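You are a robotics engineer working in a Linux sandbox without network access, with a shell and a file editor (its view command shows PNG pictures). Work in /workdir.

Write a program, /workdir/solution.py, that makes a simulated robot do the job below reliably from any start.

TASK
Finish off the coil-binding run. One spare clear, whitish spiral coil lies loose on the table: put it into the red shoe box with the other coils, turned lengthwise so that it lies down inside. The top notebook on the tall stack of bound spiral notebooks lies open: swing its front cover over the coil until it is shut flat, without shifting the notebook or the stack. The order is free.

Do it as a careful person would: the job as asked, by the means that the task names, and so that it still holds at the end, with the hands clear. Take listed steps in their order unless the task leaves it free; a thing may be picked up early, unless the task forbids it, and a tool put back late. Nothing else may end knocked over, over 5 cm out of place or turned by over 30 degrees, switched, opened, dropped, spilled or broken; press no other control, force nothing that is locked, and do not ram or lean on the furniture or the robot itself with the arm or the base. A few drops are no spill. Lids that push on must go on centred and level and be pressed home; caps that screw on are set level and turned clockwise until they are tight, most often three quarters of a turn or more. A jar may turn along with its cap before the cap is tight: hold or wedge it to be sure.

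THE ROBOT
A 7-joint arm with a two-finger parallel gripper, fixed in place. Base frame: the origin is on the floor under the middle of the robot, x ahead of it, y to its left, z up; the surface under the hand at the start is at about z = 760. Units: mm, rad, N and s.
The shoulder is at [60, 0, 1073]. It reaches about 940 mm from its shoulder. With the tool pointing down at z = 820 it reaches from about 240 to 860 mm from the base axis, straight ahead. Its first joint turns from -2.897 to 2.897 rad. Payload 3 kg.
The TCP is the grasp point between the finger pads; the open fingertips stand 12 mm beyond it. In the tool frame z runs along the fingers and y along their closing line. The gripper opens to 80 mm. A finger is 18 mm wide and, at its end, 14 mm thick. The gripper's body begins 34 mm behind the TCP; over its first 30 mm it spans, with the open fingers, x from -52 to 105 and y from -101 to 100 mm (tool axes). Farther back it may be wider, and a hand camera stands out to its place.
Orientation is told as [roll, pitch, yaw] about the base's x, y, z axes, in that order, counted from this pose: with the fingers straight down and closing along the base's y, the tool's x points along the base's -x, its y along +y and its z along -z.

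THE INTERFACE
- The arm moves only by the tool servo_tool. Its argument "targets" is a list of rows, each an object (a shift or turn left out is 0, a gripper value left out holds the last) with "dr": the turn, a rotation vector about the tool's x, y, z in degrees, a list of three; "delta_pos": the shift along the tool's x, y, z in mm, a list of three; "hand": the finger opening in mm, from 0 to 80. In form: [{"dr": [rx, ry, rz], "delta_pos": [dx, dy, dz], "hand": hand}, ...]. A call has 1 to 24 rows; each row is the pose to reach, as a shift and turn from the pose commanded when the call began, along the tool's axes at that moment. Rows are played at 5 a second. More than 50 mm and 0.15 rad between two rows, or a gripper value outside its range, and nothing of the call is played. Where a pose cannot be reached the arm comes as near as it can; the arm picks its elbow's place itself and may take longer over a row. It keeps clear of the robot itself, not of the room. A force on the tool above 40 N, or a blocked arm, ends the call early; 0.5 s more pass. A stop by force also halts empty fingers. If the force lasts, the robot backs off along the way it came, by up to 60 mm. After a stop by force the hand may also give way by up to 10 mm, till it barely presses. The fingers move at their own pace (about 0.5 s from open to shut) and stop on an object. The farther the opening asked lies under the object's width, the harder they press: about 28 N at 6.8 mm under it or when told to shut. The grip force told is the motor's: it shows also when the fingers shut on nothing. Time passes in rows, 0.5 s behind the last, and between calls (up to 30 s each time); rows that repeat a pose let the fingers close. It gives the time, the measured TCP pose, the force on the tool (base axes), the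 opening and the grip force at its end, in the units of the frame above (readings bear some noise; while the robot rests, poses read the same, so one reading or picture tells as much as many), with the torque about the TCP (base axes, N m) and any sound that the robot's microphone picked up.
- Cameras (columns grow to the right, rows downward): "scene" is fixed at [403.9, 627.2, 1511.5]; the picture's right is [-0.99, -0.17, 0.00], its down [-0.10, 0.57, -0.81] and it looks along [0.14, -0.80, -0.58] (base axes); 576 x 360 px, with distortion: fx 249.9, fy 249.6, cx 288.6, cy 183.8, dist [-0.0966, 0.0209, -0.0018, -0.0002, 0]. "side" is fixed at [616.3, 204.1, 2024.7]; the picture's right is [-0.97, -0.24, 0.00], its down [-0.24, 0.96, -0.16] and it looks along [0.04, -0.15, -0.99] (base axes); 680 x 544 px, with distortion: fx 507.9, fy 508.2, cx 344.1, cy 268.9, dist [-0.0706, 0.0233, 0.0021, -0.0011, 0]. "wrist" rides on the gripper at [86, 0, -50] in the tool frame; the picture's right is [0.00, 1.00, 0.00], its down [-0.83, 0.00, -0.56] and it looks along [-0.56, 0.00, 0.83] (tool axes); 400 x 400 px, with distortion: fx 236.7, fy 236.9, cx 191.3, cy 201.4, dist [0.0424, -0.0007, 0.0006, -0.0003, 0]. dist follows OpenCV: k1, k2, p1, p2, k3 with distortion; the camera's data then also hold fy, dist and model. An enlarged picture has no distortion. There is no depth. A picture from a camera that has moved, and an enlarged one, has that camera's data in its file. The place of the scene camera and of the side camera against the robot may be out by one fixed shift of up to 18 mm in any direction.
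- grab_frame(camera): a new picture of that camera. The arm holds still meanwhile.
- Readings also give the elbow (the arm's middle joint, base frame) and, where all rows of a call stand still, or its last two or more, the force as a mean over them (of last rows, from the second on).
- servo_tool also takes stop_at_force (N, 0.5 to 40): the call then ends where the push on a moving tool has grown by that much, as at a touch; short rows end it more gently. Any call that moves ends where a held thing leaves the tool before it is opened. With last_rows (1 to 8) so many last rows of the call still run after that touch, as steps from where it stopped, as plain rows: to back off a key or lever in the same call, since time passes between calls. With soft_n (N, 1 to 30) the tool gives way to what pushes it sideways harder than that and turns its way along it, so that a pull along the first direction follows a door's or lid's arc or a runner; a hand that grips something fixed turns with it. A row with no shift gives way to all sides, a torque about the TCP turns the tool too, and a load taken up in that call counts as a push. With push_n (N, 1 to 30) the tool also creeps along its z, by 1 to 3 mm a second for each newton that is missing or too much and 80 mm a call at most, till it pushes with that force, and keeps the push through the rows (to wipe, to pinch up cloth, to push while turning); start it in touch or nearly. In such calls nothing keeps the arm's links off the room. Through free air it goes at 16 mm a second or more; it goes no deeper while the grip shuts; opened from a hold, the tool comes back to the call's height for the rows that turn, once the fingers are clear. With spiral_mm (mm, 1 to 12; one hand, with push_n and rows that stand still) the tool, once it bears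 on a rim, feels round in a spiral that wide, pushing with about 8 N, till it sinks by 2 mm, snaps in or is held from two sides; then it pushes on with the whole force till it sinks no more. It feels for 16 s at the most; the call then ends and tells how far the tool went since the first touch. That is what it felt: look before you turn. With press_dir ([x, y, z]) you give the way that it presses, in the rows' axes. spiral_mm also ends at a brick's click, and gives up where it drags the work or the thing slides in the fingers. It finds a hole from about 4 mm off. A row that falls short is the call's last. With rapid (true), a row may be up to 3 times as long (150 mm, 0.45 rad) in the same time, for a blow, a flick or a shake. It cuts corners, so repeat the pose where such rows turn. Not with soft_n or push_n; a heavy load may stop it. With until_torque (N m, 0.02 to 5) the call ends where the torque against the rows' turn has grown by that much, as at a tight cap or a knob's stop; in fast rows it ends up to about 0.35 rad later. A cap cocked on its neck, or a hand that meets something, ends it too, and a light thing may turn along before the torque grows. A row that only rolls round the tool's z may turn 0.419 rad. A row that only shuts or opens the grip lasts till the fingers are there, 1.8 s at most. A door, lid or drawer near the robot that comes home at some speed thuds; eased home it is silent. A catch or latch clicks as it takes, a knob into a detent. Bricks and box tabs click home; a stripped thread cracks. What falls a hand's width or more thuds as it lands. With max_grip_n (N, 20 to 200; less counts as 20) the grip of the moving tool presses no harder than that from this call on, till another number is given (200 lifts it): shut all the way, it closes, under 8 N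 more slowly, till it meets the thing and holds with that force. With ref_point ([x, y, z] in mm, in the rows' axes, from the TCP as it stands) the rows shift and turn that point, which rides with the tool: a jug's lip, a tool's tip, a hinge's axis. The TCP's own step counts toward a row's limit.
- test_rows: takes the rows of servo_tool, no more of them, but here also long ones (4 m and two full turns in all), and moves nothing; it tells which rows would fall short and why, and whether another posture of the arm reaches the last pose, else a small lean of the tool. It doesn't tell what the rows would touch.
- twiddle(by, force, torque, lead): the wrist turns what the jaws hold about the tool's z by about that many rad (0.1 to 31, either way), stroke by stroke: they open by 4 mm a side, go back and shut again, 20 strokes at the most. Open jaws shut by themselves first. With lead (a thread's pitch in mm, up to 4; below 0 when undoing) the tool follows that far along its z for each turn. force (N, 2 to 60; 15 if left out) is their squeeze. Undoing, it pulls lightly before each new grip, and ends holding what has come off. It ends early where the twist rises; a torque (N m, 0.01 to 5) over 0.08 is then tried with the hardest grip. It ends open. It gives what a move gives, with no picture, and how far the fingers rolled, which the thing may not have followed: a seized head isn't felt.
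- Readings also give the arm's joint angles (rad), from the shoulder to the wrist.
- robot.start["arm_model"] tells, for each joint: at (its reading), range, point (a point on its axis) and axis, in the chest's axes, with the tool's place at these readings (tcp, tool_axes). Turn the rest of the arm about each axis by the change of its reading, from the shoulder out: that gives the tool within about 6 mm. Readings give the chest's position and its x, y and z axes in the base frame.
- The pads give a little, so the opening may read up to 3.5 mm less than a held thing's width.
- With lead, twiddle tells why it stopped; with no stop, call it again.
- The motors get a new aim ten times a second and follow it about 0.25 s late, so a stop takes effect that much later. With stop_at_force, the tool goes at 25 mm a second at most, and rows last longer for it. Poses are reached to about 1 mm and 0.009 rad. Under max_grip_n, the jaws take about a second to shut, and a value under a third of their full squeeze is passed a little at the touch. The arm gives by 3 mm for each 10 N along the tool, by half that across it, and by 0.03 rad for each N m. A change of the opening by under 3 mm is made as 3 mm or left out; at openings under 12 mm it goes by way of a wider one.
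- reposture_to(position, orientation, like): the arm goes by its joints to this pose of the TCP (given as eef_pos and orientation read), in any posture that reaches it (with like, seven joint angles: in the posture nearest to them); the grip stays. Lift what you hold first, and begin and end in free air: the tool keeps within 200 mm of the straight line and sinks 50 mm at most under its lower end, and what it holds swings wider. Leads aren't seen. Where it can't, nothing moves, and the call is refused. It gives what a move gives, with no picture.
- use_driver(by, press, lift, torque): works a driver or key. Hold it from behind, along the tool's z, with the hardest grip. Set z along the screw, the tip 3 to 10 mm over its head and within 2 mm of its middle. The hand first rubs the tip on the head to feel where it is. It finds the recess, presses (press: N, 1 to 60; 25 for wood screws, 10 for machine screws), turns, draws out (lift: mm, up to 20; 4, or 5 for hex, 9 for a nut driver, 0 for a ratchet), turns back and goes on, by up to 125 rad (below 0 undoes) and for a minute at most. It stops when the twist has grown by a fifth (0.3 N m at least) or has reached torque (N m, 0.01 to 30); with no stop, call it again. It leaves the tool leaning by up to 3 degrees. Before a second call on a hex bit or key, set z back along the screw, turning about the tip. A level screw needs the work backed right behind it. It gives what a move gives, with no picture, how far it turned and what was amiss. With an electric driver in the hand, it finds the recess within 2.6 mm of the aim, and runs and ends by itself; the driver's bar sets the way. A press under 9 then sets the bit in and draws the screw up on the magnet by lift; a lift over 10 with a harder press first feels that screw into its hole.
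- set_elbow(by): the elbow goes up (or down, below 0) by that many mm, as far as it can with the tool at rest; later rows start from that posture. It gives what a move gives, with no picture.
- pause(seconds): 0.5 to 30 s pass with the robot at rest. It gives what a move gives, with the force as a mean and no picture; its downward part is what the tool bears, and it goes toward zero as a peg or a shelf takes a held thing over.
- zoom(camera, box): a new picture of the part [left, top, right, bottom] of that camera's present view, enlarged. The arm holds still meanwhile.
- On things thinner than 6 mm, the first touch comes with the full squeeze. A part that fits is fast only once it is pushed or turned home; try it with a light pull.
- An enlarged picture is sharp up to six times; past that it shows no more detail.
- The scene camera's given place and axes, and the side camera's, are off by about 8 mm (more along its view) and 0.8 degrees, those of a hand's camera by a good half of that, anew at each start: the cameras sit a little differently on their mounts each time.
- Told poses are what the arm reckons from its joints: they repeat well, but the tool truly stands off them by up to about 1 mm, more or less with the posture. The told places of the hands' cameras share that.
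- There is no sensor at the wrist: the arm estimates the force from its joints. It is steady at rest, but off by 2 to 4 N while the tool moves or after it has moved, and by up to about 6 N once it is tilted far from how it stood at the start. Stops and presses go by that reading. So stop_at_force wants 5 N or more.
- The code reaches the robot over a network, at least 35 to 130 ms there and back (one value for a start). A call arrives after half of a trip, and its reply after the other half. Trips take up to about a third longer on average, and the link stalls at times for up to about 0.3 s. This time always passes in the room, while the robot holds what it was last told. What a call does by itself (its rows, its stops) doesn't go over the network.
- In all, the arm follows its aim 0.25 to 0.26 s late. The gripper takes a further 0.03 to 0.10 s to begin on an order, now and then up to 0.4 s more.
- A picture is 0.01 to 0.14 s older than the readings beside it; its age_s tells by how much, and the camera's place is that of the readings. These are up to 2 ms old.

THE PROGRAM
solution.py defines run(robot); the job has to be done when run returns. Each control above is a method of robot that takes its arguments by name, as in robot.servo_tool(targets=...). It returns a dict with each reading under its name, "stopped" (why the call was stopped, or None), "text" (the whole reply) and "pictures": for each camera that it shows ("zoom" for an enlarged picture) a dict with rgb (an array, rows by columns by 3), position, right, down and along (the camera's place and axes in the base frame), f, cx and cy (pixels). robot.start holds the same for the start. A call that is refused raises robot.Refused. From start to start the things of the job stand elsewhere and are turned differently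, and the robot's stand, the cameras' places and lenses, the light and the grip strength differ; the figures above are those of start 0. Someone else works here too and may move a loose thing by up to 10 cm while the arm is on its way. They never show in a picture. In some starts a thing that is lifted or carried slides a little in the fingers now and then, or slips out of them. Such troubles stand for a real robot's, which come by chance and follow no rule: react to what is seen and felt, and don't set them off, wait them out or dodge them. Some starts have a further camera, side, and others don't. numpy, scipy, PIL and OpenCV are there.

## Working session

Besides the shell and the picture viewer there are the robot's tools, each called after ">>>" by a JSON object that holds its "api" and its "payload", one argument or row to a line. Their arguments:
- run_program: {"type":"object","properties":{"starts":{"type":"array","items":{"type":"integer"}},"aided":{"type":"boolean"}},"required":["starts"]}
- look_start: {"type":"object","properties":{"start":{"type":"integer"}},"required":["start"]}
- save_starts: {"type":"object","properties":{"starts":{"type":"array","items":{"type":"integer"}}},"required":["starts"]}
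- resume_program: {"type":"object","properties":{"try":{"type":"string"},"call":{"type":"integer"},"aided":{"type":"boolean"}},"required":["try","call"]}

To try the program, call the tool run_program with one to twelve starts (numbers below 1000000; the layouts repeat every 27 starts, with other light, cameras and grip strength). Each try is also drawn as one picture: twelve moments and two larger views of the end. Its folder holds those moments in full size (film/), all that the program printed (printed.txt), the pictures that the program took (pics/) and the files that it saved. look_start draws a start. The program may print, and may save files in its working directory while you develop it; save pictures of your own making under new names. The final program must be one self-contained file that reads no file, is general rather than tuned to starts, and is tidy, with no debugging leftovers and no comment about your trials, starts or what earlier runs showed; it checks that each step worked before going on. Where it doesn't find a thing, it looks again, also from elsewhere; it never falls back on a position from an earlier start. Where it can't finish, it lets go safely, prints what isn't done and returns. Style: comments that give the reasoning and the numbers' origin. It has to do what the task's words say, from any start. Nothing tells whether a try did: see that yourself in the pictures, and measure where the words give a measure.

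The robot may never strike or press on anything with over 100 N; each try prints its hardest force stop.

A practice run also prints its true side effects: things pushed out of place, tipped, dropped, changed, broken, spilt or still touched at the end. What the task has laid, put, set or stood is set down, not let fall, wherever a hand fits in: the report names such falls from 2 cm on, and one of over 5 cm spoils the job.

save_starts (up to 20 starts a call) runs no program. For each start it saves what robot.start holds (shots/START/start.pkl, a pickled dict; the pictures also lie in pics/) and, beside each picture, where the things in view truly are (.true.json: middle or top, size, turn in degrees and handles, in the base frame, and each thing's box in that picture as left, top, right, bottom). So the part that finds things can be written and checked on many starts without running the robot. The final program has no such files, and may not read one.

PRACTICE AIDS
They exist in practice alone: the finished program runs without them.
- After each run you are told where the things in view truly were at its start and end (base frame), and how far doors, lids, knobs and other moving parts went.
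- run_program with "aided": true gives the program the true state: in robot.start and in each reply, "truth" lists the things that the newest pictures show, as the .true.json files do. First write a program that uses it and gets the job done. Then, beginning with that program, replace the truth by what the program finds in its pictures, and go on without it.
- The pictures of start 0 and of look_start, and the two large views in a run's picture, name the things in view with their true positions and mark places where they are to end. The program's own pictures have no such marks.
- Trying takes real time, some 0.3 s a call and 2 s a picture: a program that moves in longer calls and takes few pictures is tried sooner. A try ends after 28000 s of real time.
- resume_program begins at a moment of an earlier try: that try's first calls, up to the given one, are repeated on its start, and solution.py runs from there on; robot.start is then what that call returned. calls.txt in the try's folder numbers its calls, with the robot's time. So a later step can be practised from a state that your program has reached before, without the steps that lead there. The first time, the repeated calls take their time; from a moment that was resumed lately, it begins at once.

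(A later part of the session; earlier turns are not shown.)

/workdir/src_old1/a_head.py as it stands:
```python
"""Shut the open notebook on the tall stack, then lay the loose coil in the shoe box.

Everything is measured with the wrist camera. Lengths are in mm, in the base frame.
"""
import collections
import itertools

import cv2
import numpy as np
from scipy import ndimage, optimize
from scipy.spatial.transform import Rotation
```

>>> {"api": "run_program", "payload": {
  "starts": [20038,100005,100012,200003,300007,400009,500014,600020,700001,800017,900023,999998]
}}

```text
start 20038: the program ran to its end; ended at 131 s after 84 calls; force stops 0; side effects: none; picture: runs/024_start20038/film.png
truly, at the start (base frame, mm): binding coil middle [635.0, 338.0, 775.0], turned -1.0 degrees; shoe box middle [398.0, -207.0, 816.0], turned -34.0 degrees; notebook cover middle [853.0, 158.0, 1012.0], turned to 180.0 degrees (shut 0.0, open 180.0)
truly, at the end (base frame, mm): binding coil middle [362.0, -187.0, 778.0], turned -32.0 degrees; shoe box middle [398.0, -207.0, 816.0], turned -34.0 degrees; notebook cover middle [849.0, -68.0, 1028.0], turned to -0.0 degrees (shut 0.0, open 180.0); spiral notebook middle [847.0, -85.0, 1003.0], turned 89.0 degrees; spiral notebook middle [849.0, -51.0, 1020.0], turned -91.0 degrees; spiral notebook middle [845.0, -78.0, 969.0], turned 89.0 degrees; spiral notebook middle [847.0, -47.0, 986.0], turned -91.0 degrees; binding coil middle [425.0, -229.0, 778.0], turned -41.0 degrees; binding coil middle [451.0, -248.0, 778.0], turned -34.0 degrees; binding coil middle [399.0, -218.0, 778.0], turned -46.0 degrees; spiral notebook middle [842.0, -80.0, 936.0], turned 89.0 degrees; spiral notebook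 middle [844.0, -43.0, 952.0], turned -91.0 degrees; binding coil middle [342.0, -166.0, 778.0], turned -34.0 degrees
truly, parts that move: notebook cover turns from 0 (shut) to 180 (open) degrees: 180 at the start, -0 to 180 on the way, -0 at the end; punch lever turns from 0 (shut) to 62 (open) degrees: -0 at the start, -0 to -0 on the way, -0 at the end

start 100005: the program ran to its end; ended at 131 s after 84 calls; force stops 0; side effects: none; picture: runs/024_start100005/film.png
truly, at the start (base frame, mm): binding coil middle [635.0, 338.0, 775.0], turned -1.0 degrees; shoe box middle [437.0, -22.0, 816.0], turned -94.0 degrees; notebook cover middle [853.0, 158.0, 1012.0], turned to 180.0 degrees (shut 0.0, open 180.0)
truly, at the end (base frame, mm): binding coil middle [431.0, -65.0, 778.0], turned -96.0 degrees; shoe box middle [437.0, -22.0, 816.0], turned -94.0 degrees; notebook cover middle [849.0, -68.0, 1028.0], turned to -0.0 degrees (shut 0.0, open 180.0); spiral notebook middle [849.0, -50.0, 1020.0], turned -91.0 degrees; binding coil middle [446.0, 52.0, 778.0], turned -94.0 degrees; binding coil middle [437.0, 11.0, 778.0], turned -94.0 degrees; spiral notebook middle [847.0, -47.0, 986.0], turned -91.0 degrees; binding coil middle [435.0, -44.0, 778.0], turned -97.0 degrees; spiral notebook middle [847.0, -85.0, 1003.0], turned 89.0 degrees; spiral notebook middle [844.0, -43.0, 952.0], turned -91.0 degrees
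truly, parts that move: notebook cover turns from 0 (shut) to 180 (open) degrees: 180 at the start, -0 to 180 on the way, -0 at the end

start 100012: the program ran to its end; ended at 127 s after 85 calls; force stops 0; side effects: none; picture: runs/024_start100012/film.png
truly, at the start (base frame, mm): binding coil middle [635.0, 338.0, 775.0], turned -1.0 degrees; shoe box middle [398.0, -207.0, 816.0], turned -34.0 degrees; notebook cover middle [853.0, 158.0, 1012.0], turned to 180.0 degrees (shut 0.0, open 180.0)
truly, at the end (base frame, mm): binding coil middle [357.0, -184.0, 778.0], turned -34.0 degrees; shoe box middle [398.0, -207.0, 816.0], turned -34.0 degrees; notebook cover middle [849.0, -68.0, 1028.0], turned to -0.0 degrees (shut 0.0, open 180.0); spiral notebook middle [847.0, -85.0, 1003.0], turned 89.0 degrees; spiral notebook middle [849.0, -50.0, 1020.0], turned -91.0 degrees; spiral notebook middle [845.0, -78.0, 969.0], turned 89.0 degrees; spiral notebook middle [847.0, -47.0, 986.0], turned -91.0 degrees; binding coil middle [414.0, -214.0, 778.0], turned -34.0 degrees; binding coil middle [446.0, -243.0, 778.0], turned -34.0 degrees; binding coil middle [380.0, -198.0, 778.0], turned -34.0 degrees; spiral notebook middle [842.0, -79.0, 936.0], turned 89.0 degrees; binding coil middle [343.0, -164.0, 778.0], turned -34.0 degrees; spiral notebook middle [844.0, -43.0, 952.0], turned -91.0 degrees
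truly, parts that move: notebook cover turns from 0 (shut) to 180 (open) degrees: 180 at the start, -0 to 180 on the way, -0 at the end; punch lever turns from 0 (shut) to 62 (open) degrees: -0 at the start, -0 to -0 on the way, -0 at the end

start 200003: the program ran to its end; ended at 129 s after 84 calls; force stops 0; side effects: none; picture: runs/024_start200003/film.png
truly, at the start (base frame, mm): binding coil middle [635.0, 288.0, 775.0], turned -1.0 degrees; shoe box middle [454.0, -48.0, 816.0], turned -63.0 degrees; notebook cover middle [853.0, 108.0, 1012.0], turned to 180.0 degrees (shut 0.0, open 180.0)
truly, at the end (base frame, mm): binding coil middle [431.0, -12.0, 778.0], turned -61.0 degrees; shoe box middle [454.0, -48.0, 816.0], turned -63.0 degrees; notebook cover middle [849.0, -118.0, 1028.0], turned to -0.0 degrees (shut 0.0, open 180.0); spiral notebook middle [849.0, -100.0, 1020.0], turned -91.0 degrees; spiral notebook middle [847.0, -97.0, 986.0], turned -91.0 degrees; binding coil middle [425.0, 16.0, 778.0], turned -62.0 degrees; spiral notebook middle [847.0, -135.0, 1003.0], turned 89.0 degrees; binding coil middle [445.0, -44.0, 778.0], turned -68.0 degrees; spiral notebook middle [844.0, -93.0, 952.0], turned -91.0 degrees; binding coil middle [466.0, -65.0, 778.0], turned -63.0 degrees; spiral notebook middle [845.0, -128.0, 969.0], turned 89.0 degrees; binding coil middle [479.0, -102.0, 778.0], turned -63.0 degrees
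truly, parts that move: notebook cover turns from 0 (shut) to 180 (open) degrees: 180 at the start, -0 to 180 on the way, -0 at the end

start 300007: the program ran to its end; ended at 129 s after 84 calls; force stops 0; side effects: none; picture: runs/024_start300007/film.png
truly, at the start (base frame, mm): binding coil middle [635.0, 238.0, 775.0], turned -1.0 degrees; shoe box middle [496.0, -97.0, 816.0], turned -83.0 degrees; notebook cover middle [853.0, 58.0, 1012.0], turned to 180.0 degrees (shut 0.0, open 180.0)
truly, at the end (base frame, mm): binding coil middle [499.0, -146.0, 778.0], turned -86.0 degrees; shoe box middle [496.0, -97.0, 816.0], turned -83.0 degrees; notebook cover middle [849.0, -168.0, 1028.0], turned to -0.0 degrees (shut 0.0, open 180.0); spiral notebook middle [849.0, -151.0, 1020.0], turned -91.0 degrees; spiral notebook middle [847.0, -147.0, 986.0], turned -91.0 degrees; spiral notebook middle [847.0, -185.0, 1003.0], turned 89.0 degrees; spiral notebook middle [844.0, -143.0, 952.0], turned -91.0 degrees; spiral notebook middle [845.0, -178.0, 969.0], turned 89.0 degrees; spiral notebook middle [842.0, -143.0, 919.0], turned -91.0 degrees; spiral notebook middle [842.0, -180.0, 936.0], turned 89.0 degrees; binding coil middle [490.0, -23.0, 778.0], turned -83.0 degrees; binding coil middle [488.0, -58.0, 778.0], turned -83.0 degrees; spiral notebook middle [839.0, -140.0, 885.0], turned -91.0 degrees; binding coil middle [498.0, -120.0, 778.0], turned -84.0 degrees; spiral notebook middle [840.0, -176.0, 902.0], turned 89.0 degrees
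truly, parts that move: notebook cover turns from 0 (shut) to 180 (open) degrees: 180 at the start, -0 to 180 on the way, -0 at the end

start 400009: the program ran to its end; ended at 140 s after 88 calls; force stops 0; side effects: none; picture: runs/024_start400009/film.png
truly, at the start (base frame, mm): binding coil middle [635.0, 338.0, 775.0], turned -1.0 degrees; shoe box middle [398.0, -207.0, 816.0], turned -34.0 degrees; notebook cover middle [853.0, 158.0, 1012.0], turned to 180.0 degrees (shut 0.0, open 180.0)
truly, at the end (base frame, mm): binding coil middle [357.0, -180.0, 778.0], turned -35.0 degrees; shoe box middle [398.0, -207.0, 816.0], turned -34.0 degrees; notebook cover middle [849.0, -68.0, 1028.0], turned to -0.0 degrees (shut 0.0, open 180.0); spiral notebook middle [847.0, -85.0, 1003.0], turned 89.0 degrees; spiral notebook middle [849.0, -50.0, 1020.0], turned -91.0 degrees; spiral notebook middle [845.0, -78.0, 969.0], turned 89.0 degrees; spiral notebook middle [847.0, -47.0, 986.0], turned -91.0 degrees; binding coil middle [415.0, -214.0, 778.0], turned -33.0 degrees; binding coil middle [446.0, -243.0, 778.0], turned -34.0 degrees; binding coil middle [384.0, -200.0, 778.0], turned -33.0 degrees; spiral notebook middle [842.0, -79.0, 936.0], turned 89.0 degrees; spiral notebook middle [844.0, -43.0, 952.0], turned -91.0 degrees; binding coil middle [346.0, -172.0, 778.0], turned -35.0 degrees
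truly, parts that move: notebook cover turns from 0 (shut) to 180 (open) degrees: 180 at the start, -0 to 180 on the way, -0 at the end; punch lever turns from 0 (shut) to 62 (open) degrees: -0 at the start, -0 to -0 on the way, -0 at the end

start 500014: the program ran to its end; ended at 134 s after 84 calls; force stops 0; side effects: none; picture: runs/024_start500014/film.png
truly, at the start (base frame, mm): binding coil middle [635.0, 238.0, 775.0], turned -1.0 degrees; shoe box middle [413.0, -150.0, 816.0], turned -76.0 degrees; notebook cover middle [853.0, 58.0, 1012.0], turned to 180.0 degrees (shut 0.0, open 180.0)
truly, at the end (base frame, mm): binding coil middle [403.0, -108.0, 778.0], turned -76.0 degrees; shoe box middle [413.0, -150.0, 816.0], turned -76.0 degrees; notebook cover middle [849.0, -168.0, 1028.0], turned to -0.0 degrees (shut 0.0, open 180.0); spiral notebook middle [849.0, -151.0, 1020.0], turned -91.0 degrees; spiral notebook middle [847.0, -147.0, 986.0], turned -91.0 degrees; spiral notebook middle [847.0, -185.0, 1003.0], turned 89.0 degrees; spiral notebook middle [844.0, -143.0, 952.0], turned -91.0 degrees; spiral notebook middle [845.0, -178.0, 969.0], turned 89.0 degrees; binding coil middle [398.0, -89.0, 778.0], turned -76.0 degrees; binding coil middle [409.0, -135.0, 778.0], turned -75.0 degrees; binding coil middle [420.0, -166.0, 778.0], turned -75.0 degrees; binding coil middle [425.0, -209.0, 778.0], turned -76.0 degrees; spiral notebook middle [842.0, -180.0, 936.0], turned 89.0 degrees; spiral notebook middle [842.0, -143.0, 919.0], turned -91.0 degrees
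truly, parts that move: notebook cover turns from 0 (shut) to 180 (open) degrees: 180 at the start, -0 to 180 on the way, -0 at the end

start 600020: the program ran to its end; ended at 134 s after 84 calls; force stops 0; side effects: none; picture: runs/024_start600020/film.png
truly, at the start (base frame, mm): binding coil middle [635.0, 288.0, 775.0], turned -1.0 degrees; shoe box middle [451.0, -248.0, 816.0], turned -99.0 degrees; notebook cover middle [853.0, 108.0, 1012.0], turned to 180.0 degrees (shut 0.0, open 180.0)
truly, at the end (base frame, mm): binding coil middle [454.0, -204.0, 778.0], turned -99.0 degrees; shoe box middle [451.0, -248.0, 816.0], turned -99.0 degrees; notebook cover middle [849.0, -118.0, 1028.0], turned to -0.0 degrees (shut 0.0, open 180.0); spiral notebook middle [847.0, -135.0, 1003.0], turned 89.0 degrees; spiral notebook middle [849.0, -101.0, 1020.0], turned -91.0 degrees; spiral notebook middle [845.0, -128.0, 969.0], turned 89.0 degrees; spiral notebook middle [847.0, -97.0, 986.0], turned -91.0 degrees; spiral notebook middle [842.0, -130.0, 936.0], turned 89.0 degrees; spiral notebook middle [844.0, -93.0, 952.0], turned -91.0 degrees; spiral notebook middle [842.0, -93.0, 919.0], turned -91.0 degrees; spiral notebook middle [840.0, -126.0, 902.0], turned 89.0 degrees; binding coil middle [466.0, -180.0, 778.0], turned -99.0 degrees; binding coil middle [450.0, -228.0, 778.0], turned -99.0 degrees; binding coil middle [452.0, -265.0, 778.0], turned -99.0 degrees; spiral notebook middle [839.0, -90.0, 885.0], turned -91.0 degrees; spiral notebook middle [837.0, -123.0, 869.0], turned 89.0 degrees
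truly, parts that move: notebook cover turns from 0 (shut) to 180 (open) degrees: 180 at the start, -0 to 180 on the way, -0 at the end; punch lever turns from 0 (shut) to 62 (open) degrees: -0 at the start, -0 to -0 on the way, -0 at the end

start 700001: the program ran to its end; ended at 139 s after 84 calls; force stops 0; side effects: none; picture: runs/024_start700001/film.png
truly, at the start (base frame, mm): binding coil middle [635.0, 288.0, 775.0], turned -1.0 degrees; shoe box middle [451.0, -248.0, 816.0], turned -99.0 degrees; notebook cover middle [853.0, 108.0, 1012.0], turned to 180.0 degrees (shut 0.0, open 180.0)
truly, at the end (base frame, mm): binding coil middle [457.0, -205.0, 778.0], turned -99.0 degrees; shoe box middle [451.0, -248.0, 816.0], turned -99.0 degrees; notebook cover middle [849.0, -118.0, 1028.0], turned to -0.0 degrees (shut 0.0, open 180.0); spiral notebook middle [847.0, -135.0, 1003.0], turned 89.0 degrees; spiral notebook middle [849.0, -101.0, 1020.0], turned -91.0 degrees; spiral notebook middle [845.0, -128.0, 969.0], turned 89.0 degrees; spiral notebook middle [847.0, -97.0, 986.0], turned -91.0 degrees; spiral notebook middle [842.0, -130.0, 936.0], turned 89.0 degrees; spiral notebook middle [844.0, -93.0, 952.0], turned -91.0 degrees; spiral notebook middle [842.0, -93.0, 919.0], turned -91.0 degrees; spiral notebook middle [840.0, -126.0, 902.0], turned 89.0 degrees; binding coil middle [460.0, -185.0, 778.0], turned -101.0 degrees; binding coil middle [446.0, -247.0, 778.0], turned -107.0 degrees; binding coil middle [449.0, -273.0, 778.0], turned -102.0 degrees; spiral notebook middle [839.0, -90.0, 885.0], turned -91.0 degrees; spiral notebook middle [837.0, -123.0, 869.0], turned 89.0 degrees
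truly, parts that move: notebook cover turns from 0 (shut) to 180 (open) degrees: 180 at the start, -0 to 180 on the way, -0 at the end; punch lever turns from 0 (shut) to 62 (open) degrees: -0 at the start, -0 to -0 on the way, -0 at the end

start 800017: the program ran to its end; ended at 134 s after 84 calls; force stops 0; side effects: none; picture: runs/024_start800017/film.png
truly, at the start (base frame, mm): binding coil middle [635.0, 338.0, 775.0], turned -1.0 degrees; shoe box middle [368.0, -190.0, 816.0], turned -40.0 degrees; notebook cover middle [853.0, 158.0, 1012.0], turned to 180.0 degrees (shut 0.0, open 180.0)
truly, at the end (base frame, mm): binding coil middle [334.0, -166.0, 778.0], turned -38.0 degrees; shoe box middle [368.0, -190.0, 816.0], turned -40.0 degrees; notebook cover middle [849.0, -68.0, 1028.0], turned to -0.0 degrees (shut 0.0, open 180.0); binding coil middle [378.0, -194.0, 778.0], turned -40.0 degrees; binding coil middle [412.0, -231.0, 778.0], turned -40.0 degrees; spiral notebook middle [847.0, -85.0, 1003.0], turned 89.0 degrees; binding coil middle [351.0, -180.0, 778.0], turned -40.0 degrees; spiral notebook middle [849.0, -50.0, 1020.0], turned -91.0 degrees; binding coil middle [318.0, -142.0, 778.0], turned -40.0 degrees; spiral notebook middle [845.0, -78.0, 969.0], turned 89.0 degrees; spiral notebook middle [847.0, -47.0, 986.0], turned -91.0 degrees
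truly, parts that move: notebook cover turns from 0 (shut) to 180 (open) degrees: 180 at the start, -0 to 180 on the way, -0 at the end; punch lever turns from 0 (shut) to 62 (open) degrees: -0 at the start, -0 to -0 on the way, -0 at the end

start 900023: the program ran to its end; ended at 131 s after 85 calls; force stops 0; side effects: none; picture: runs/024_start900023/film.png
truly, at the start (base frame, mm): binding coil middle [688.0, -210.0, 775.0], turned -46.0 degrees; shoe box middle [265.0, -394.0, 816.0], turned -76.0 degrees; notebook cover middle [715.0, -491.0, 1012.0], turned to 180.0 degrees (shut 0.0, open 180.0)
truly, at the end (base frame, mm): binding coil middle [251.0, -343.0, 781.0], turned -75.0 degrees; shoe box middle [265.0, -394.0, 816.0], turned -76.0 degrees; notebook cover middle [552.0, -648.0, 1028.0], turned to -0.0 degrees (shut 0.0, open 180.0); spiral notebook middle [565.0, -636.0, 1020.0], turned -136.0 degrees; spiral notebook middle [539.0, -659.0, 1003.0], turned 44.0 degrees; spiral notebook middle [565.0, -632.0, 986.0], turned -136.0 degrees; spiral notebook middle [542.0, -653.0, 969.0], turned 44.0 degrees; spiral notebook middle [567.0, -627.0, 952.0], turned -136.0 degrees; spiral notebook middle [539.0, -652.0, 936.0], turned 44.0 degrees; spiral notebook middle [565.0, -626.0, 919.0], turned -136.0 degrees; spiral notebook middle [541.0, -648.0, 902.0], turned 44.0 degrees; binding coil middle [272.0, -409.0, 778.0], turned -76.0 degrees; spiral notebook middle [565.0, -621.0, 885.0], turned -136.0 degrees; binding coil middle [257.0, -376.0, 778.0], turned -76.0 degrees; binding coil middle [277.0, -452.0, 778.0], turned -76.0 degrees; binding coil middle [249.0, -332.0, 778.0], turned -77.0 degrees
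truly, parts that move: notebook cover turns from 0 (shut) to 180 (open) degrees: 180 at the start, -0 to 180 on the way, -0 at the end

start 999998: the program ran to its end; ended at 235 s after 152 calls; force stops 0; side effects: none; picture: runs/024_start999998/film.png
truly, at the start (base frame, mm): binding coil middle [635.0, 288.0, 775.0], turned -1.0 degrees; shoe box middle [451.0, -248.0, 816.0], turned -99.0 degrees; notebook cover middle [853.0, 108.0, 1012.0], turned to 180.0 degrees (shut 0.0, open 180.0)
truly, at the end (base frame, mm): binding coil middle [455.0, -199.0, 781.0], turned -99.0 degrees; shoe box middle [451.0, -248.0, 816.0], turned -99.0 degrees; notebook cover middle [849.0, -118.0, 1028.0], turned to -0.0 degrees (shut 0.0, open 180.0); spiral notebook middle [849.0, -101.0, 1020.0], turned -91.0 degrees; spiral notebook middle [847.0, -97.0, 986.0], turned -91.0 degrees
truly, parts that move: notebook cover turns from 0 (shut) to 180 (open) degrees: 180 at the start, -0 to 180 on the way, -0 at the end; punch lever turns from 0 (shut) to 62 (open) degrees: -0 at the start, -0 to -0 on the way, -0 at the end
```

```bash
cd /workdir && python3 mg.py runs/024_*
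```

```text
100005 nb.64/.79 e(-2,2,1) sh.98/.40 bx.60/.54/.56 e(0,0) c.37e(0,1,-2) st.29 f1,5,0,10 d8 s7..11 g1.50
100012 nb.49/.62 e(-1,1,-0) sh.98/.30 bx.53/.57/.57 e(1,0) c.38e(0,2,-3) st.24 f1,6,1,1,9 d8 s9..13 g1.58
200003 nb.64/.84 e(-1,1,2) sh.99/.40 bx.64/.64/.65 e(0,1) c.37e(1,1,-1) st.30 f1,4,1,11 d9 s7..11 g1.55
20038 nb.47/.66 e(2,0,2) sh.97/.29 bx.55/.60/.60 e(3,-1) c.34e(2,1,-1) st.28 f0,5,0,9 d8 s5..9 g1.33
300007 nb.63/.78 e(1,1,2) sh.99/.35 bx.46/.53/.53 e(0,1) c.36e(2,1,-2) st.31 f1,5,1,9 d10 s7..10 g1.48
400009 nb.42/.59 e(-2,2,2) sh.96/.29 bx.49/.53/.52 e(3,1) c.38e(1,2,-1) st.31 f1,5,1,1,1,10 d11 s6..28 g1.42
500014 nb.55/.72 e(0,0,2) sh.98/.32 bx.56/.51/.52 e(3,-2) c.38e(1,1,-1) st.29 f1,4,1,10 d7 s8..10 g1.56
600020 nb.66/.80 e(-1,1,1) sh.99/.40 bx.66/.70/.69 e(1,2) c.38e(1,2,-2) st.29 f1,5,1,11 d8 s9..10 g1.68 !!fit_hold -> None
700001 nb.50/.61 e(-2,-1,-0) sh.98/.29 bx.61/.63/.64 e(-1,0) c.38e(0,-1,-1) st.32 f1,5,1,10 d7 s6..10 g1.36 !!fit_hold -> None
800017 nb.65/.83 e(-1,0,4) sh.98/.38 bx.42/.49/.49 e(2,-1) c.38e(0,0,-1) st.29 f1,5,1,9 d8 s8..10 g1.69
900023 nb.37/.54 e(0,1,1) sh.98/.27 bx.56/.65/.65 e(2,2) c.38e(2,1,-1) st.29 f1,4,1,0,10 d7 s9..17 g1.27
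999998 nb.62/.78 e(-2,3,3) sh.99/.40 bx.59/.64/.64 e(0,3) c.37e(0,3,-1) st.29 f0,5,1,0,11 d13 s8..21 g1.19 !!measure_coil -> None !!measure_coil -> None !!measure_coil -> None !!measure_coil -> None !!measure_coil -> None !!measure_coil -> None !!measure_coil -> None
```

```bash
cd /workdir && cat mk.sh && ls src && cat src/i_job.py
```

```text
cd /workdir; cat src/*.py > final.py; if [ "$1" = final ]; then cp final.py solution.py; else cat final.py dev.py > solution.py; fi; python3 -c "import solution"
a_head.py
b_geom.py
c_view.py
d_find.py
e1_book.py
e2_coil.py
e3_box.py
g_arm.py
h_plan.py
i_job.py
# ---- The job

class Job:
    def __init__(self, robot):
        self.arm = Arm(robot)
        self.table = 760.0  # as told; the box's rim checks it
        self.views, self.overview = [], []
        self.book = self.box = self.hold = None

    # Looking

    def look_from(self, stations, enlarged=False):
        """Pictures from each (eye, target, yaw), and enlarged ones if asked for. The first 16
        or so are enough to calibrate the mount."""
        views, close_ups = [], []
        for station in stations:
            self.arm.go(*camera_pose(*station))
            views.append(self.arm.picture())
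            if enlarged:
                close_ups.append(self.arm.close_up())
        if len(self.views) < 16:
            self.views += views
            calibrate(self.views, self.arm.mount)
        return (views, close_ups) if enlarged else views

    def survey(self, spread):
        """Three pictures outward and three downward, `spread` rad to either side."""
        self.arm.rise(self.table + 450)
        side = 1 if self.arm.place[1] > 0 else -1
        foot = at_height(SHOULDER, self.table)
        self.overview = self.look_from([
            (foot + 320 * heading(0.55 * k * side) + 620 * UP,
             foot + reach * heading(spread * k * side) + height * UP, spread * k * side)
            for reach, height, order in ((760, 150, (1, 0, -1)), (430, 0, (-1, 0, 1)))
            for k in order])

    def look_down_at(self, target):
        """Two pictures and two close-ups from 520 mm over the table, above all that is on it."""
        self.arm.rise(self.table + 300)
        angle = bearing(target)
        reach = np.clip((target - SHOULDER) @ heading(angle), 320, 560)
        eye = at_height(SHOULDER, self.table + 520) + reach * heading(angle)
        return self.look_from([(eye + 70 * side * heading(angle + np.pi / 2), target,
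                                angle + 0.3 + 0.5 * side) for side in (-1, 1)], enlarged=True)

    def search(self, name, guess, measure, last_seen=None):
        """Measure a thing where it last was, else where the overview suggests, else where new
        and wider surveys do."""
        found = None if last_seen is None else measure(Guess(last_seen))
        for spread in (None, 0.8, 1.3):
            if found:
                break
            if spread:
                self.survey(spread)
            if self.overview:
                found = next(filter(None, map(measure, guess(self.overview, self.table)[:2])), None)
        if not found:
            raise Trouble(f"{name} was not found")
        return found

    # The notebook

    def look_along(self, target, along, sides):
        """Pictures of a place on the stack from its near side, which the arm can reach."""
        left = np.cross(UP, along)
        return self.look_from([
            (target - along * (260 + 70 * abs(side)) + left * 130 * side
             + UP * (290 + 40 * abs(side)), target, angle_of(along) - 0.35 * side)
            for side in sides])

    def measure_notebook(self, guess):
        """Pictures aimed beside it give its height poorly, so a rough guess takes two looks."""
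        for _ in range(3):
            along = heading(guess.angle + np.pi / 2)
            along *= np.sign(along @ (guess.place - SHOULDER))
            target = at_height(guess.place, max(guess.place[2], self.table + 240))
            views = self.look_along(target, along, (-1, 0, 1))
            guess = guess_notebook(views, self.table, guess.place, 480)[0]
            book = fit_notebook(views, guess)
            aimed = book and np.linalg.norm(book.hinge - target) < 60 and book.along @ along > 0.96
            if aimed or guess.mark < 0.3:  # an open notebook marks about 0.7
                break
        return book

    def swing_cover(self, confirmed):
        """Slide the open fingers over the cover's corner, raise it on one finger and, past the
        upright, let it down on the other. That puts next to no force on the notebook."""
        arm, book = self.arm, self.book
        centred = 0.36  # with the corner there, the slanting cover clears both fingers alike
        arm.lift_elbow()
        place, axes = cover_pose(book, 0, centred, out=60)
        arm.go(place + 120 * UP, axes, hand=FORK)
        if not (confirmed or unmoved(arm.picture(), paleness, book.cover, LEAF_EDGE, slack=12)):
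            raise Trouble("it is not where it was seen")
        arm.go(place, axes)
        if arm.feel(*cover_pose(book, 0, centred)) > 5:
            arm.go(place, axes)
            raise Trouble("the fingers did not pass round the cover")
        arm.sweep([cover_pose(book, angle, np.clip((95 - angle) / 20, -1, 1))
                   for angle in range(0, 131, 5)])
        # A finger that touched the page would drag the notebook along. At 170 degrees it is
        # 11 mm over it, twice what the height may be off; the cover sinks as it slides out.
        arm.sweep([cover_pose(book, angle, -1) for angle in np.linspace(132.5, 170, 16)])
        arm.go(*cover_pose(book, 170, -1, out=45), step=5)
        arm.go(arm.place + 130 * UP, hand=80)

    def shut_notebook(self):
        for _ in range(4):
            before = self.book
            self.book = self.search("the open notebook", guess_notebook, self.measure_notebook)
            try:
                self.swing_cover(confirmed=before and self.book.cover.near(before.cover, 8))
            except Trouble as trouble:
                print(f"Swinging the cover: {trouble}.")
                self.arm.rise(self.book.hinge[2] + 250)
            views = self.look_along(self.book.page.middle, self.book.along, (-1, 1))
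            if lies_shut(views, self.book):
                return
        raise Trouble("the cover did not stay shut")

    # The coil

    def measure_box(self, guess):
        for _ in range(2):
            views, close_ups = self.look_down_at(guess.place)
            guess = guess_box(views, self.table, guess.place, 360)[0]
            box = fit_box(views, guess)
            if box:
                return box, close_ups
            if guess.mark < 0.15:  # the box marks about 0.6
                break
        return None

    def find_box(self):
        """Measure the box anew. Returns close-ups of it."""
        last_seen = self.box.middle if self.box else None
        self.box, close_ups = self.search("the shoe box", guess_box, self.measure_box, last_seen)
        self.table = self.box.middle[2] - BOX_HEIGHT
        return close_ups

    def loose_coil(self, close_ups, middle):
        """The coil near a place that neither lies in the box nor binds a notebook, or None.
        Even on top of the others, a coil in the box is 60 mm under the rim."""
        for coil in pale_coils(close_ups, self.table, middle):
            bound = self.book and self.book.page.distance(coil.middle) < 2 * COIL_HALF
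            if not bound and not is_inside(coil, self.box, 45):
                return coil
        return None

    def measure_coil(self, guess):
        views, close_ups = self.look_down_at(guess.place)
        coil = self.loose_coil(close_ups, guess.place)
        if coil and abs(coil.direction[2]) < 0.05:  # no more slope than the fit's own error
            coil = Coil(coil.middle, at_height(coil.direction, 0))
        return coil and (coil, views)

    def still_there(self, coil, whole=False):
        """Whether the coil lies within the 6 mm that the open fingers leave on each side. Its
        place lengthwise shows only while the `whole` of it is in view."""
        seen = fit_coil([self.arm.picture()], coil, 6)
        offset = seen.middle - coil.middle
        if whole and abs(offset @ coil.direction) > COIL_PITCH:
            return False
        return (seen.match > CLEAR_MATCH / 2 and abs(seen.direction @ coil.direction) > np.cos(0.04)
                and np.linalg.norm(np.cross(offset, coil.direction)) < 5)

    def pick(self, coil, views):
        """Take the coil near one end. False if it is not where it was seen or got away."""
        arm = self.arm
        arm.lift_elbow()
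        for place, axes in plan_grasps(coil, views, self.table, self.box, self.book):
            fingers = axes[:, 2]
            above = place - 220 * fingers
            arm.go(above, axes, hand=42)
            # It may be moved while the hand is on its way, so look again on the way down.
            if not self.still_there(coil, whole=True):
                return False
            arm.go(place - 110 * fingers)
            there = self.still_there(coil)
            if there and arm.feel(place - 45 * fingers) < 5:
                there = self.still_there(coil)
                # The fingertips meet the table at about GRIP_DEPTH; an earlier stop is the body
                # on something else, and the next grasp leans further away from it.
                if there and arm.feel(place - 3 * fingers) < GRIP_DEPTH + 5:
                    arm.go(arm.place - 1.5 * fingers)
                    arm.grip(0)
                    if abs(arm.gap - 2 * COIL_RADIUS) < 4:
                        self.hold = Hold(GRIP_DEPTH, SLOPE)
                        arm.go(arm.place - 40 * fingers, step=20)
                        return True
                    arm.grip(42)
                    there = False
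            arm.go(above)
            if not there:
                break
        return False

    def check_hold(self):
        """Measure how the coil lies in the fingers, since it may slide. Returns the picture."""
        view = self.arm.picture()
        if self.arm.gap < COIL_HALF:
            raise Trouble("the coil slipped out of the fingers")
        self.hold = fit_hold(view, self.arm.place, self.arm.axes) or self.hold
        # The pads end 12 mm beyond the TCP, and a far end that points up is not set down.
        if self.hold.depth > 20 or self.hold.slope < -0.1:
            raise Trouble("the coil has slid too far in the fingers")
        return view

    def clear_height(self, axes):
        """How high the TCP must be for the coil to pass 110 mm over the box's rim. Its far end
        then stays clear even if it sags by another 20 degrees on the way."""
        lowest = held_coil(np.zeros(3), axes, self.hold).ends()[:, 2].min() - COIL_HALF
        return self.box.middle[2] + 110 - lowest

    def carry(self, place, axes):
        """Bring the coil over a pose in the box. It is turned on the way, where it and the
        hand, 220 mm around its middle, sweep clear of the tall stack."""
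        arm, book = self.arm, self.book
        to_middle = held_coil(np.zeros(3), np.eye(3), self.hold).middle
        pivot = (arm.place + arm.axes @ to_middle + self.box.middle) / 2
        if book:
            pivot -= book.along * max(0, (pivot - book.hinge) @ book.along + LEAF[1] / 2 + 220)
        for stop, stop_axes in ((arm.place, arm.axes), (pivot - arm.axes @ to_middle, arm.axes),
                                (pivot - axes @ to_middle, axes), (place, axes)):
            self.check_hold()
            height = max(self.clear_height(arm.axes), self.clear_height(axes))
            arm.rise(height - 20)
            arm.go(at_height(stop, height), stop_axes)
        arm.lift_elbow()

    def lower(self, place, axes):
        """Lower the coil until the hand meets the box's rim. One that sags is stood on its far
        end first and turned back about that end, which would else plough through the others."""
        def standing(slope):
            ends = [held_coil(place, axes, Hold(GRIP_DEPTH, s)).ends()[1] for s in (SLOPE, slope)]
            return place + 10 * UP + ends[0] - ends[1]

        self.arm.go(standing(max(self.hold.slope, SLOPE)) + 80 * UP, axes, step=25)
        self.check_hold()
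        slopes = [*np.arange(self.hold.slope, SLOPE + 0.04, -0.2), SLOPE]
        for stop in [*map(standing, slopes), place - 10 * UP]:
            if self.arm.feel(stop) > 5:
                break

    def lay_in(self):
        """Bring the coil into the box. It is let go only once it is seen to be inside and low."""
        arm, confirmed = self.arm, False
        for _ in range(3):
            box = self.box
            place, axes = plan_drop(box, self.book)
            self.carry(place, axes)
            if unmoved(self.check_hold(), cardness, box, BOX_EDGE, slack=6) or confirmed:
                self.lower(place, axes)
                self.check_hold()
                if is_inside(held_coil(arm.place, arm.axes, self.hold), box, 35):
                    arm.grip(38)  # wider, a finger would push the wall
                    self.hold = None
                    return
            self.find_box()
            confirmed = self.box.near(box, 6)  # then it was only hard to see from the last pose
        raise Trouble("the coil could not be lowered into the box")

    def let_go(self):
        """Set down whatever is held on what is under it, then clear the hand."""
        arm = self.arm
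        if self.hold and arm.gap > COIL_HALF:
            arm.feel(at_height(arm.place, self.table))
            arm.grip(38)
        self.hold = None
        arm.rise(self.table + 240)
        arm.grip(80)

    def stow_coil(self):
        """It is done once no coil leans out of the box and the box has gained pale wire. One
        more pale coil gives half as much again or more, other light about a tenth."""
        arm = self.arm
        arm.lift_elbow()
        close_ups = self.find_box()
        wire_before = pale_wire_in(self.box, close_ups)
        last_seen, gain = None, np.ones(4)
        for _ in range(5):
            try:
                coil, views = self.search("the coil", guess_coil, self.measure_coil, last_seen)
            except Trouble:
                if gain.mean() > 1.2:  # it is in the box after all, partly hidden by a wall
                    return
                raise
            last_seen = coil.middle
            try:
                if not self.pick(coil, views):
                    continue
                self.lay_in()
            except Trouble as trouble:
                print(f"Moving the coil: {trouble}.")
            last_seen = at_height(arm.place + GRIP_OFFSET * arm.axes[:, 0], self.table)
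            self.let_go()
            close_ups = self.find_box()
            gain = pale_wire_in(self.box, close_ups) / wire_before
            if gain.min() > 1.2 and not self.loose_coil(close_ups, self.box.middle):
                return
        raise Trouble("it could not be brought there")


def run(robot):
    job = Job(robot)
    for step, what in ((job.shut_notebook, "shutting the notebook"),
                       (job.stow_coil, "putting the coil in the box")):
        try:
            step()
        except (Trouble, robot.Refused) as trouble:
            print(f"Not done: {what} ({trouble}).")
            with contextlib.suppress(Trouble, robot.Refused):
                job.let_go()
```

```bash
cd /workdir && cat src/a_head.py src/g_arm.py src/e3_box.py; cat dev.py; cat mg.py
```

```text
"""Shut the open notebook on the tall stack, then lay the loose coil in the shoe box.

The notebook comes first because its open cover overhangs the way to the coil. Everything is
measured with the wrist camera, which gets close and is there in every room. It has no depth,
so models of known size are fitted to pictures from several places. Lengths are in mm and
places in the base frame; the sizes of the things are their measured ones.
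"""
import collections
import contextlib
import itertools

import cv2
import numpy as np
from scipy import ndimage, optimize
from scipy.spatial.transform import Rotation

UP = np.array([0.0, 0.0, 1.0])
SHOULDER = np.array([60.0, 0.0, 1073.0])


# ---- The arm

class Trouble(Exception):
    """A step did not work out."""


CAMERA = np.array([86.0, 0.0, -50.0])  # the wrist camera, in tool axes
CAMERA_TILT = np.radians(34.2)         # between its line of sight and the fingers
BODY = 34.0                            # from the TCP back to the gripper's body
TOUCH = 6                              # N; the force estimate is off by up to 4 N in motion


def wrist_twist(place, axes):
    """How far the last joint is from the middle of its range, where the tool's yaw is 45
    degrees left of its bearing. It can go 2.8 rad either way."""
    return wrap(angle_of(axes[:, 1]) - np.pi / 2 - bearing(place) - np.pi / 4)


def camera_pose(eye, target, yaw):
    """The tool pose that shows a target 14 degrees over the picture's middle, which is the
    middle of the part that the fingers leave free."""
    sight = unit(target - eye)
    right = tool_axes(sight, heading(yaw + np.pi / 2))[:, 1]
    axes = tool_axes(turn(right, CAMERA_TILT - np.radians(14)) @ sight, right)
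    return eye - axes @ CAMERA, axes


class Arm:
    def __init__(self, robot):
        self.robot = robot
        self.mount = np.zeros(6)
        self.read(robot.start)

    def read(self, reply):
        self.place = np.array(reply["eef_pos"], float)
        self.axes = Rotation.from_euler("xyz", reply["orientation"]).as_matrix() * (-1, 1, -1)
        self.gap = reply["finger_gap"]
        return reply.get("stopped")

    def follow(self, poses, step=40, hand=None, **options):
        """Go through poses in straight lines, within a row's limits of 50 mm and 0.15 rad.
        Returns why the arm stopped early, or None."""
        rows, place, axes = [], self.place, self.axes
        for goal, goal_axes in poses:
            spin = Rotation.from_matrix(axes.T @ goal_axes).as_rotvec()
            count = int(max(np.linalg.norm(goal - place) / step, np.linalg.norm(spin) / 0.12)) + 1
            for part in np.arange(1, count + 1) / count:
                rows.append((place + (goal - place) * part,
                             axes @ Rotation.from_rotvec(spin * part).as_matrix()))
            place, axes = goal, goal_axes
        for first in range(0, len(rows), 24):
            targets = [self.row(*pose, hand) for pose in rows[first:first + 24]]
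            stopped = self.read(self.robot.servo_tool(targets=targets, **options))
            if stopped:
                return stopped
        return None

    def row(self, place, axes, hand):
        row = {"delta_pos": ((place - self.place) @ self.axes).tolist(),
               "dr": Rotation.from_matrix(self.axes.T @ axes).as_rotvec(degrees=True).tolist()}
        return row if hand is None else {**row, "hand": hand}

    def sweep(self, poses, **options):
        """Go through poses in free air, where any stop means trouble."""
        stopped = self.follow(poses, **options)
        if stopped:
            raise Trouble(stopped)

    def go(self, place, axes=None, **options):
        """Move in free air. A wide turn is split, so that it keeps to the wrist's range."""
        axes = self.axes if axes is None else axes
        swing = (wrist_twist(place, axes) - wrist_twist(self.place, self.axes)
                 + wrap(bearing(place) - bearing(self.place)))
        halfway = ((self.place + place) / 2, turn(UP, swing / 2) @ self.axes)
        self.sweep([halfway, (place, axes)] if abs(swing) > 2.5 else [(place, axes)], **options)

    def rise(self, height):
        if self.place[2] < height:
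            self.go(at_height(self.place, height))

    def feel(self, place, axes=None):
        """Move slowly towards a place until something is touched. Returns the distance left.
        A stop may be the noise of the force estimate, so it counts once it repeats."""
        axes = self.axes if axes is None else axes
        for repeat in range(6):
            before = self.place
            stopped = self.follow([(place, axes)], stop_at_force=TOUCH)
            if not stopped or (repeat and np.linalg.norm(self.place - before) < 3):
                break
        return np.linalg.norm(place - self.place)

    def grip(self, opening):
        """The gentlest grip there is, 20 N, carries the coil; it takes 7 rows to close."""
        self.read(self.robot.servo_tool(targets=[{"hand": opening}] * 7, max_grip_n=20))

    def lift_elbow(self):
        """The elbow drifts sideways over long moves; high up it is clear of the stack."""
        self.read(self.robot.set_elbow(by=200))

    def picture(self):
        picture = self.robot.grab_frame(camera="wrist")["pictures"]["wrist"]
        return View(picture, self.mount, finger_hulls(self.place, self.axes, self.gap))

    def close_up(self):
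        """An enlarged picture around the spot that camera_pose aims at."""
        picture = self.robot.zoom(camera="wrist", box=[70, 20, 310, 260])["pictures"]["zoom"]
        return View(picture, self.mount)


# ---- Finding the box

BOX = (315.0, 185.0)  # the shoe box's rim, outside
BOX_HEIGHT, BOX_WALL = 112.0, 3.0
BOX_EDGE = 0.2        # the least fall in cardness at the rim


def cardness(view):
    """0 on the box's bare inside and rim, falling towards its red outside and the table."""
    return -np.minimum(np.abs(warmth(view) - 0.2), 0.9)


def guess_box(views, table, middle=(150, 0), half=900):
    """Places at rim height where a frame of bare card of the box's size has table around it.
    One side may have the floor behind it, which has the colour of card."""
    points = plan(middle, half, 6, table + BOX_HEIGHT)
    a, b = BOX[0] / 2, BOX[1] / 2

    def rate(mean):
        falls = border(mean, a, b, -21, -3) - border(mean, a, b, 3, 21)
        return np.sort(np.nan_to_num(falls), 0)[:3].mean(0)

    return scan(np.fmin.reduce(lay_out(views, cardness, points)), points, rate, 4, keep=3)


def fit_box(views, guess):
    """The box's rim near a guess, or None. Pictures give its height to about 4 mm, so the
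    guess's height is kept unless they clearly contradict it."""
    free, edges = fit_panel(views, cardness, Panel(guess.place, guess.angle, BOX), BOX_EDGE)
    if np.sum(edges > 0.5) < 3:
        return None
    if abs(free.middle[2] - guess.place[2]) > 12:
        return free
    start = Panel(at_height(free.middle, guess.place[2]), free.angle, BOX)
    return fit_panel(views, cardness, start, BOX_EDGE, (5, 3), keep_height=True)[0]


def pale_wire_in(box, close_ups):
    """How much pale wire lies on the box's floor in each quarter of its length."""
    points = box.inside(5, 1)[:, 12:-13] - (BOX_HEIGHT - 1.5 * COIL_HALF) * UP
    amount = 0
    for view in close_ups:
        values, seen = view.sample(view.log_red, points)
        narrow = cv2.morphologyEx(values, cv2.MORPH_TOPHAT, np.ones((1, 11)))
        # The gaps in dark coils are narrow too, but no brighter than the floor at large.
        bright = np.minimum(narrow, values - np.median(values)) * seen
        amount += np.maximum(bright - 0.1, 0).sum(0).reshape(4, -1).mean(1)
    return amount


def is_inside(coil, box, below_rim):
    """With both ends under the rim, a coil whose middle is inside cannot cross a wall."""
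    return box.distance(coil.middle) == 0 and coil.ends()[:, 2].max() < box.middle[2] - below_rim




# ---------------- development tracing
import pickle as _pk, sys as _sys, builtins as _b, functools as _ft, time as _tm
np.set_printoptions(precision=1, suppress=True, linewidth=200)
_LOG=[]; _ST={'t':0,'truth':None}
def _say(*a):
    with open('log.txt','a') as f: _b.print('%6.1f'%_ST['t'],*a,file=f)
def print(*a): _say('PRINT',*a); _b.print(*a)
def _fmt(x):
    if isinstance(x,Coil): return 'Coil(%s %.1f° el %.1f m=%.2f)'%(x.middle,np.degrees(angle_of(x.direction)),np.degrees(np.arcsin(x.direction[2])),x.match)
    if isinstance(x,Panel): return 'Panel(%s %.1f°)'%(x.middle,np.degrees(x.angle))
    if isinstance(x,Notebook): return 'Book(%s %.1f°)'%(x.hinge,np.degrees(angle_of(x.along)))
    if isinstance(x,Guess): return 'G(%.2f %s %.0f°)'%(x.mark,x.place,np.degrees(x.angle))
    if isinstance(x,Hold): return 'H(%.0f,%.0f°,%.0f,%.0f°)'%(x.depth,x.slope*57.3,x.aside,x.skew*57.3)
    if isinstance(x,View): return 'V'
    if isinstance(x,np.ndarray) and x.shape==(3,3): return 'R(x%s z%s)'%(np.round(x[:,0],2).tolist(),np.round(x[:,2],2).tolist())
    if isinstance(x,np.ndarray) and x.size>8: return 'arr%s'%(x.shape,)
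    if isinstance(x,np.ndarray) and x.size==4: return str(np.round(x,2).tolist())
    if isinstance(x,(list,tuple)): return '['+', '.join(_fmt(y) for y in x[:3])+']'
    if isinstance(x,(float,np.floating)): return '%.2f'%x
    return str(x)
def _trace(owner,name):
    f=owner[name] if isinstance(owner,dict) else getattr(owner,name)
    @_ft.wraps(f)
    def g(*a,**k):
        try: r=f(*a,**k)
        except Exception as e: _say(name,'RAISED',repr(e)); raise
        _say(name,'->',_fmt(r)); return r
    if isinstance(owner,dict): owner[name]=g
    else: setattr(owner,name,g)
for _n in 'guess_notebook fit_notebook lies_shut guess_box fit_box fit_panel guess_coil fit_coil plan_grasps plan_drop fit_hold unmoved pale_wire_in pale_coils'.split():
    if _n in globals(): _trace(globals(),_n)
for _n in 'pick still_there lay_in lies_in_box swing_cover let_go measure_coil'.split():
    if hasattr(Job,_n): _trace(Job,_n)
_trace(Arm,'feel')
class _Spy:
    def __init__(s,r): s._r=r; s.start=r.start; s.Refused=r.Refused; s.last=r.start
    def __getattr__(s,n):
        def f(**k):
            o=getattr(s._r,n)(**k); fr=_sys._getframe(1); names=[]
            while fr:
                if isinstance(fr.f_locals.get('self'),Job): names.append(fr.f_code.co_name)
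                fr=fr.f_back
            if 'eef_pos' in o:
                s.last=o; _ST['t']=o['time_s']
                if o.get('stopped') or 'short' in o['text'] or 'near' in o['text']: _say('   STOP',names[:1],o['eef_pos'],o['stopped'] or o['text'][:300],o['wrist_force'])
                if 'hud' in o['text'] or 'ound' in o['text'] or 'heard' in o['text']: _say('   SOUND',names[:1],[x for x in o['text'].splitlines() if 'hud' in x or 'ound' in x or 'heard' in x])
                _say('      .',n,names[:1],o['eef_pos'],'q',np.round(o['joint angles'],2).tolist(),'gap',o['finger_gap'],'el',o.get('elbow'))
            else:
                l=s.last
                _LOG.append(dict(tag=([x for x in names if x not in('look_from','look_down_at','look_along')]+['?'])[0],zoom=n=='zoom',pic=list(o['pictures'].values())[0],p=np.array(l['eef_pos']),R=Rotation.from_euler('xyz',l['orientation']).as_matrix()*(-1,1,-1),gap=l['finger_gap'],truth=o.get('truth',[]),t=_ST['t']))
                if o.get('truth'): _say('   truth',[(t['name'][:4],t.get('pivot',t['centre']),t.get('yaw',t.get('now'))) for t in o['truth'] if t['name'] in ('binding coil','shoe box','notebook cover')][:3])
            return o
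        return f
_run=run
def run(robot):
    try: _run(_Spy(robot))
    finally: _pk.dump(_LOG,open('log.pkl','wb'))
_cal=calibrate
def calibrate(v,m): _cal(v,m); _say('mount',len(v),np.round(m*[57,57,57,1,1,1],2).tolist())

_ls=lies_shut
def lies_shut(views,book):
    o=[]
    for lift in (0,-3,3,-6):
        layers=lay_out(views,lambda v:cv2.GaussianBlur(paleness(v),(0,0),1),book.page.inside(20,2)+lift*UP)
        a,b=layers[:,np.isfinite(layers).all(0)]; o.append((np.corrcoef(a,b)[0,1],np.median(a),len(a)/layers[0].size))
    _say('shutq %.2f %.2f %.2f'%max(o)); return _ls(views,book)
# margins of every threshold, one line per run
import sys,re,glob,json,numpy as np
HT={}
for f in glob.glob('shots/*/pics/*true.json')+glob.glob('shots/*/*true.json'):
    j=json.load(open(f)); j=j if isinstance(j,list) else j.get('things',[]); n=int(f.split('/')[1])%27
    for t in j:
        if t['name']=='notebook cover': HT[n,'h']=np.array(t['pivot'])
        if t['name']=='shoe box': HT[n,'b']=np.array(t['centre'])+(0,0,56)
        if t['name']=='binding coil' and abs(t['centre'][2]-775)<1.5: HT[n,'c']=np.array(t['centre'])
def vec(s): return np.array([float(x) for x in s.split()])
def f0(v): return ','.join('%.0f'%x for x in v).replace('-0,','0,')
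for r in sys.argv[1:]:
    t=open(r+'/log.txt').read(); n=int(r.split('start')[1])%27; o=[]
    try:
        o.append('nb'+'/'.join(x[1:] for x in re.findall(r'guess_notebook -> \[G\((\S+)',t)))
        o.append('e('+f0(vec(re.findall(r'fit_notebook -> Book\(\[(.*?)\]',t)[-1])-HT[n,'h'])+')')
        o.append('sh'+re.findall(r'shutq (\S+ \S+)',t)[-1].replace('0.','.').replace(' ','/'))
        o.append('bx'+'/'.join(x[1:] for x in re.findall(r'guess_box -> \[G\((\S+)',t)))
        o.append('e('+f0(vec(re.search(r'fit_box -> Panel\(\[(.*?)\]',t).group(1))-HT[n,'b'])[:-2]+')')
        m=re.search(r'measure_coil -> \[Coil\(\[(.*?)\].*?m=0(\S\S\S)',t); o.append('c'+re.search(r'pale_coils -> .*?m=0(\S\S\S)',t).group(1)+'e('+f0(vec(m.group(1))-HT[n,'c'])+')')
        o.append('st'+min(re.findall(r'm=-?0(\S\S\S)\)\n[^\n]*still_there',t)))
        o.append('f'+','.join('%.0f'%float(x) for x in re.findall(r'feel -> (\S+)',t)[1:]))
        H=np.array([[float(x) for x in h] for h in re.findall(r'fit_hold -> H\((\S+?),(\S+?)°,',t)]); o.append('d%.0f s%.0f..%.0f'%(H[:,0].max(),H[:,1].min(),H[:,1].max()))
        W=[np.array(eval(x)) for x in re.findall(r'pale_wire_in -> (.*)',t)]; o.append('g%.2f'%(W[-1]/W[0]).min())
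    except Exception as e: o.append('ERR'+repr(e)[:40])
    for l in t.splitlines():
        if 'False' in l or '> None' in l and ('fit_' in l or 'measure' in l) or 'RAISED' in l or 'PRINT' in l: o.append('!!'+l[7:70])
        if 'STOP' in l and 'as much as was asked' not in l: o.append('!!'+l[7:100])
    print(r.split('start')[-1],' '.join(o))
```

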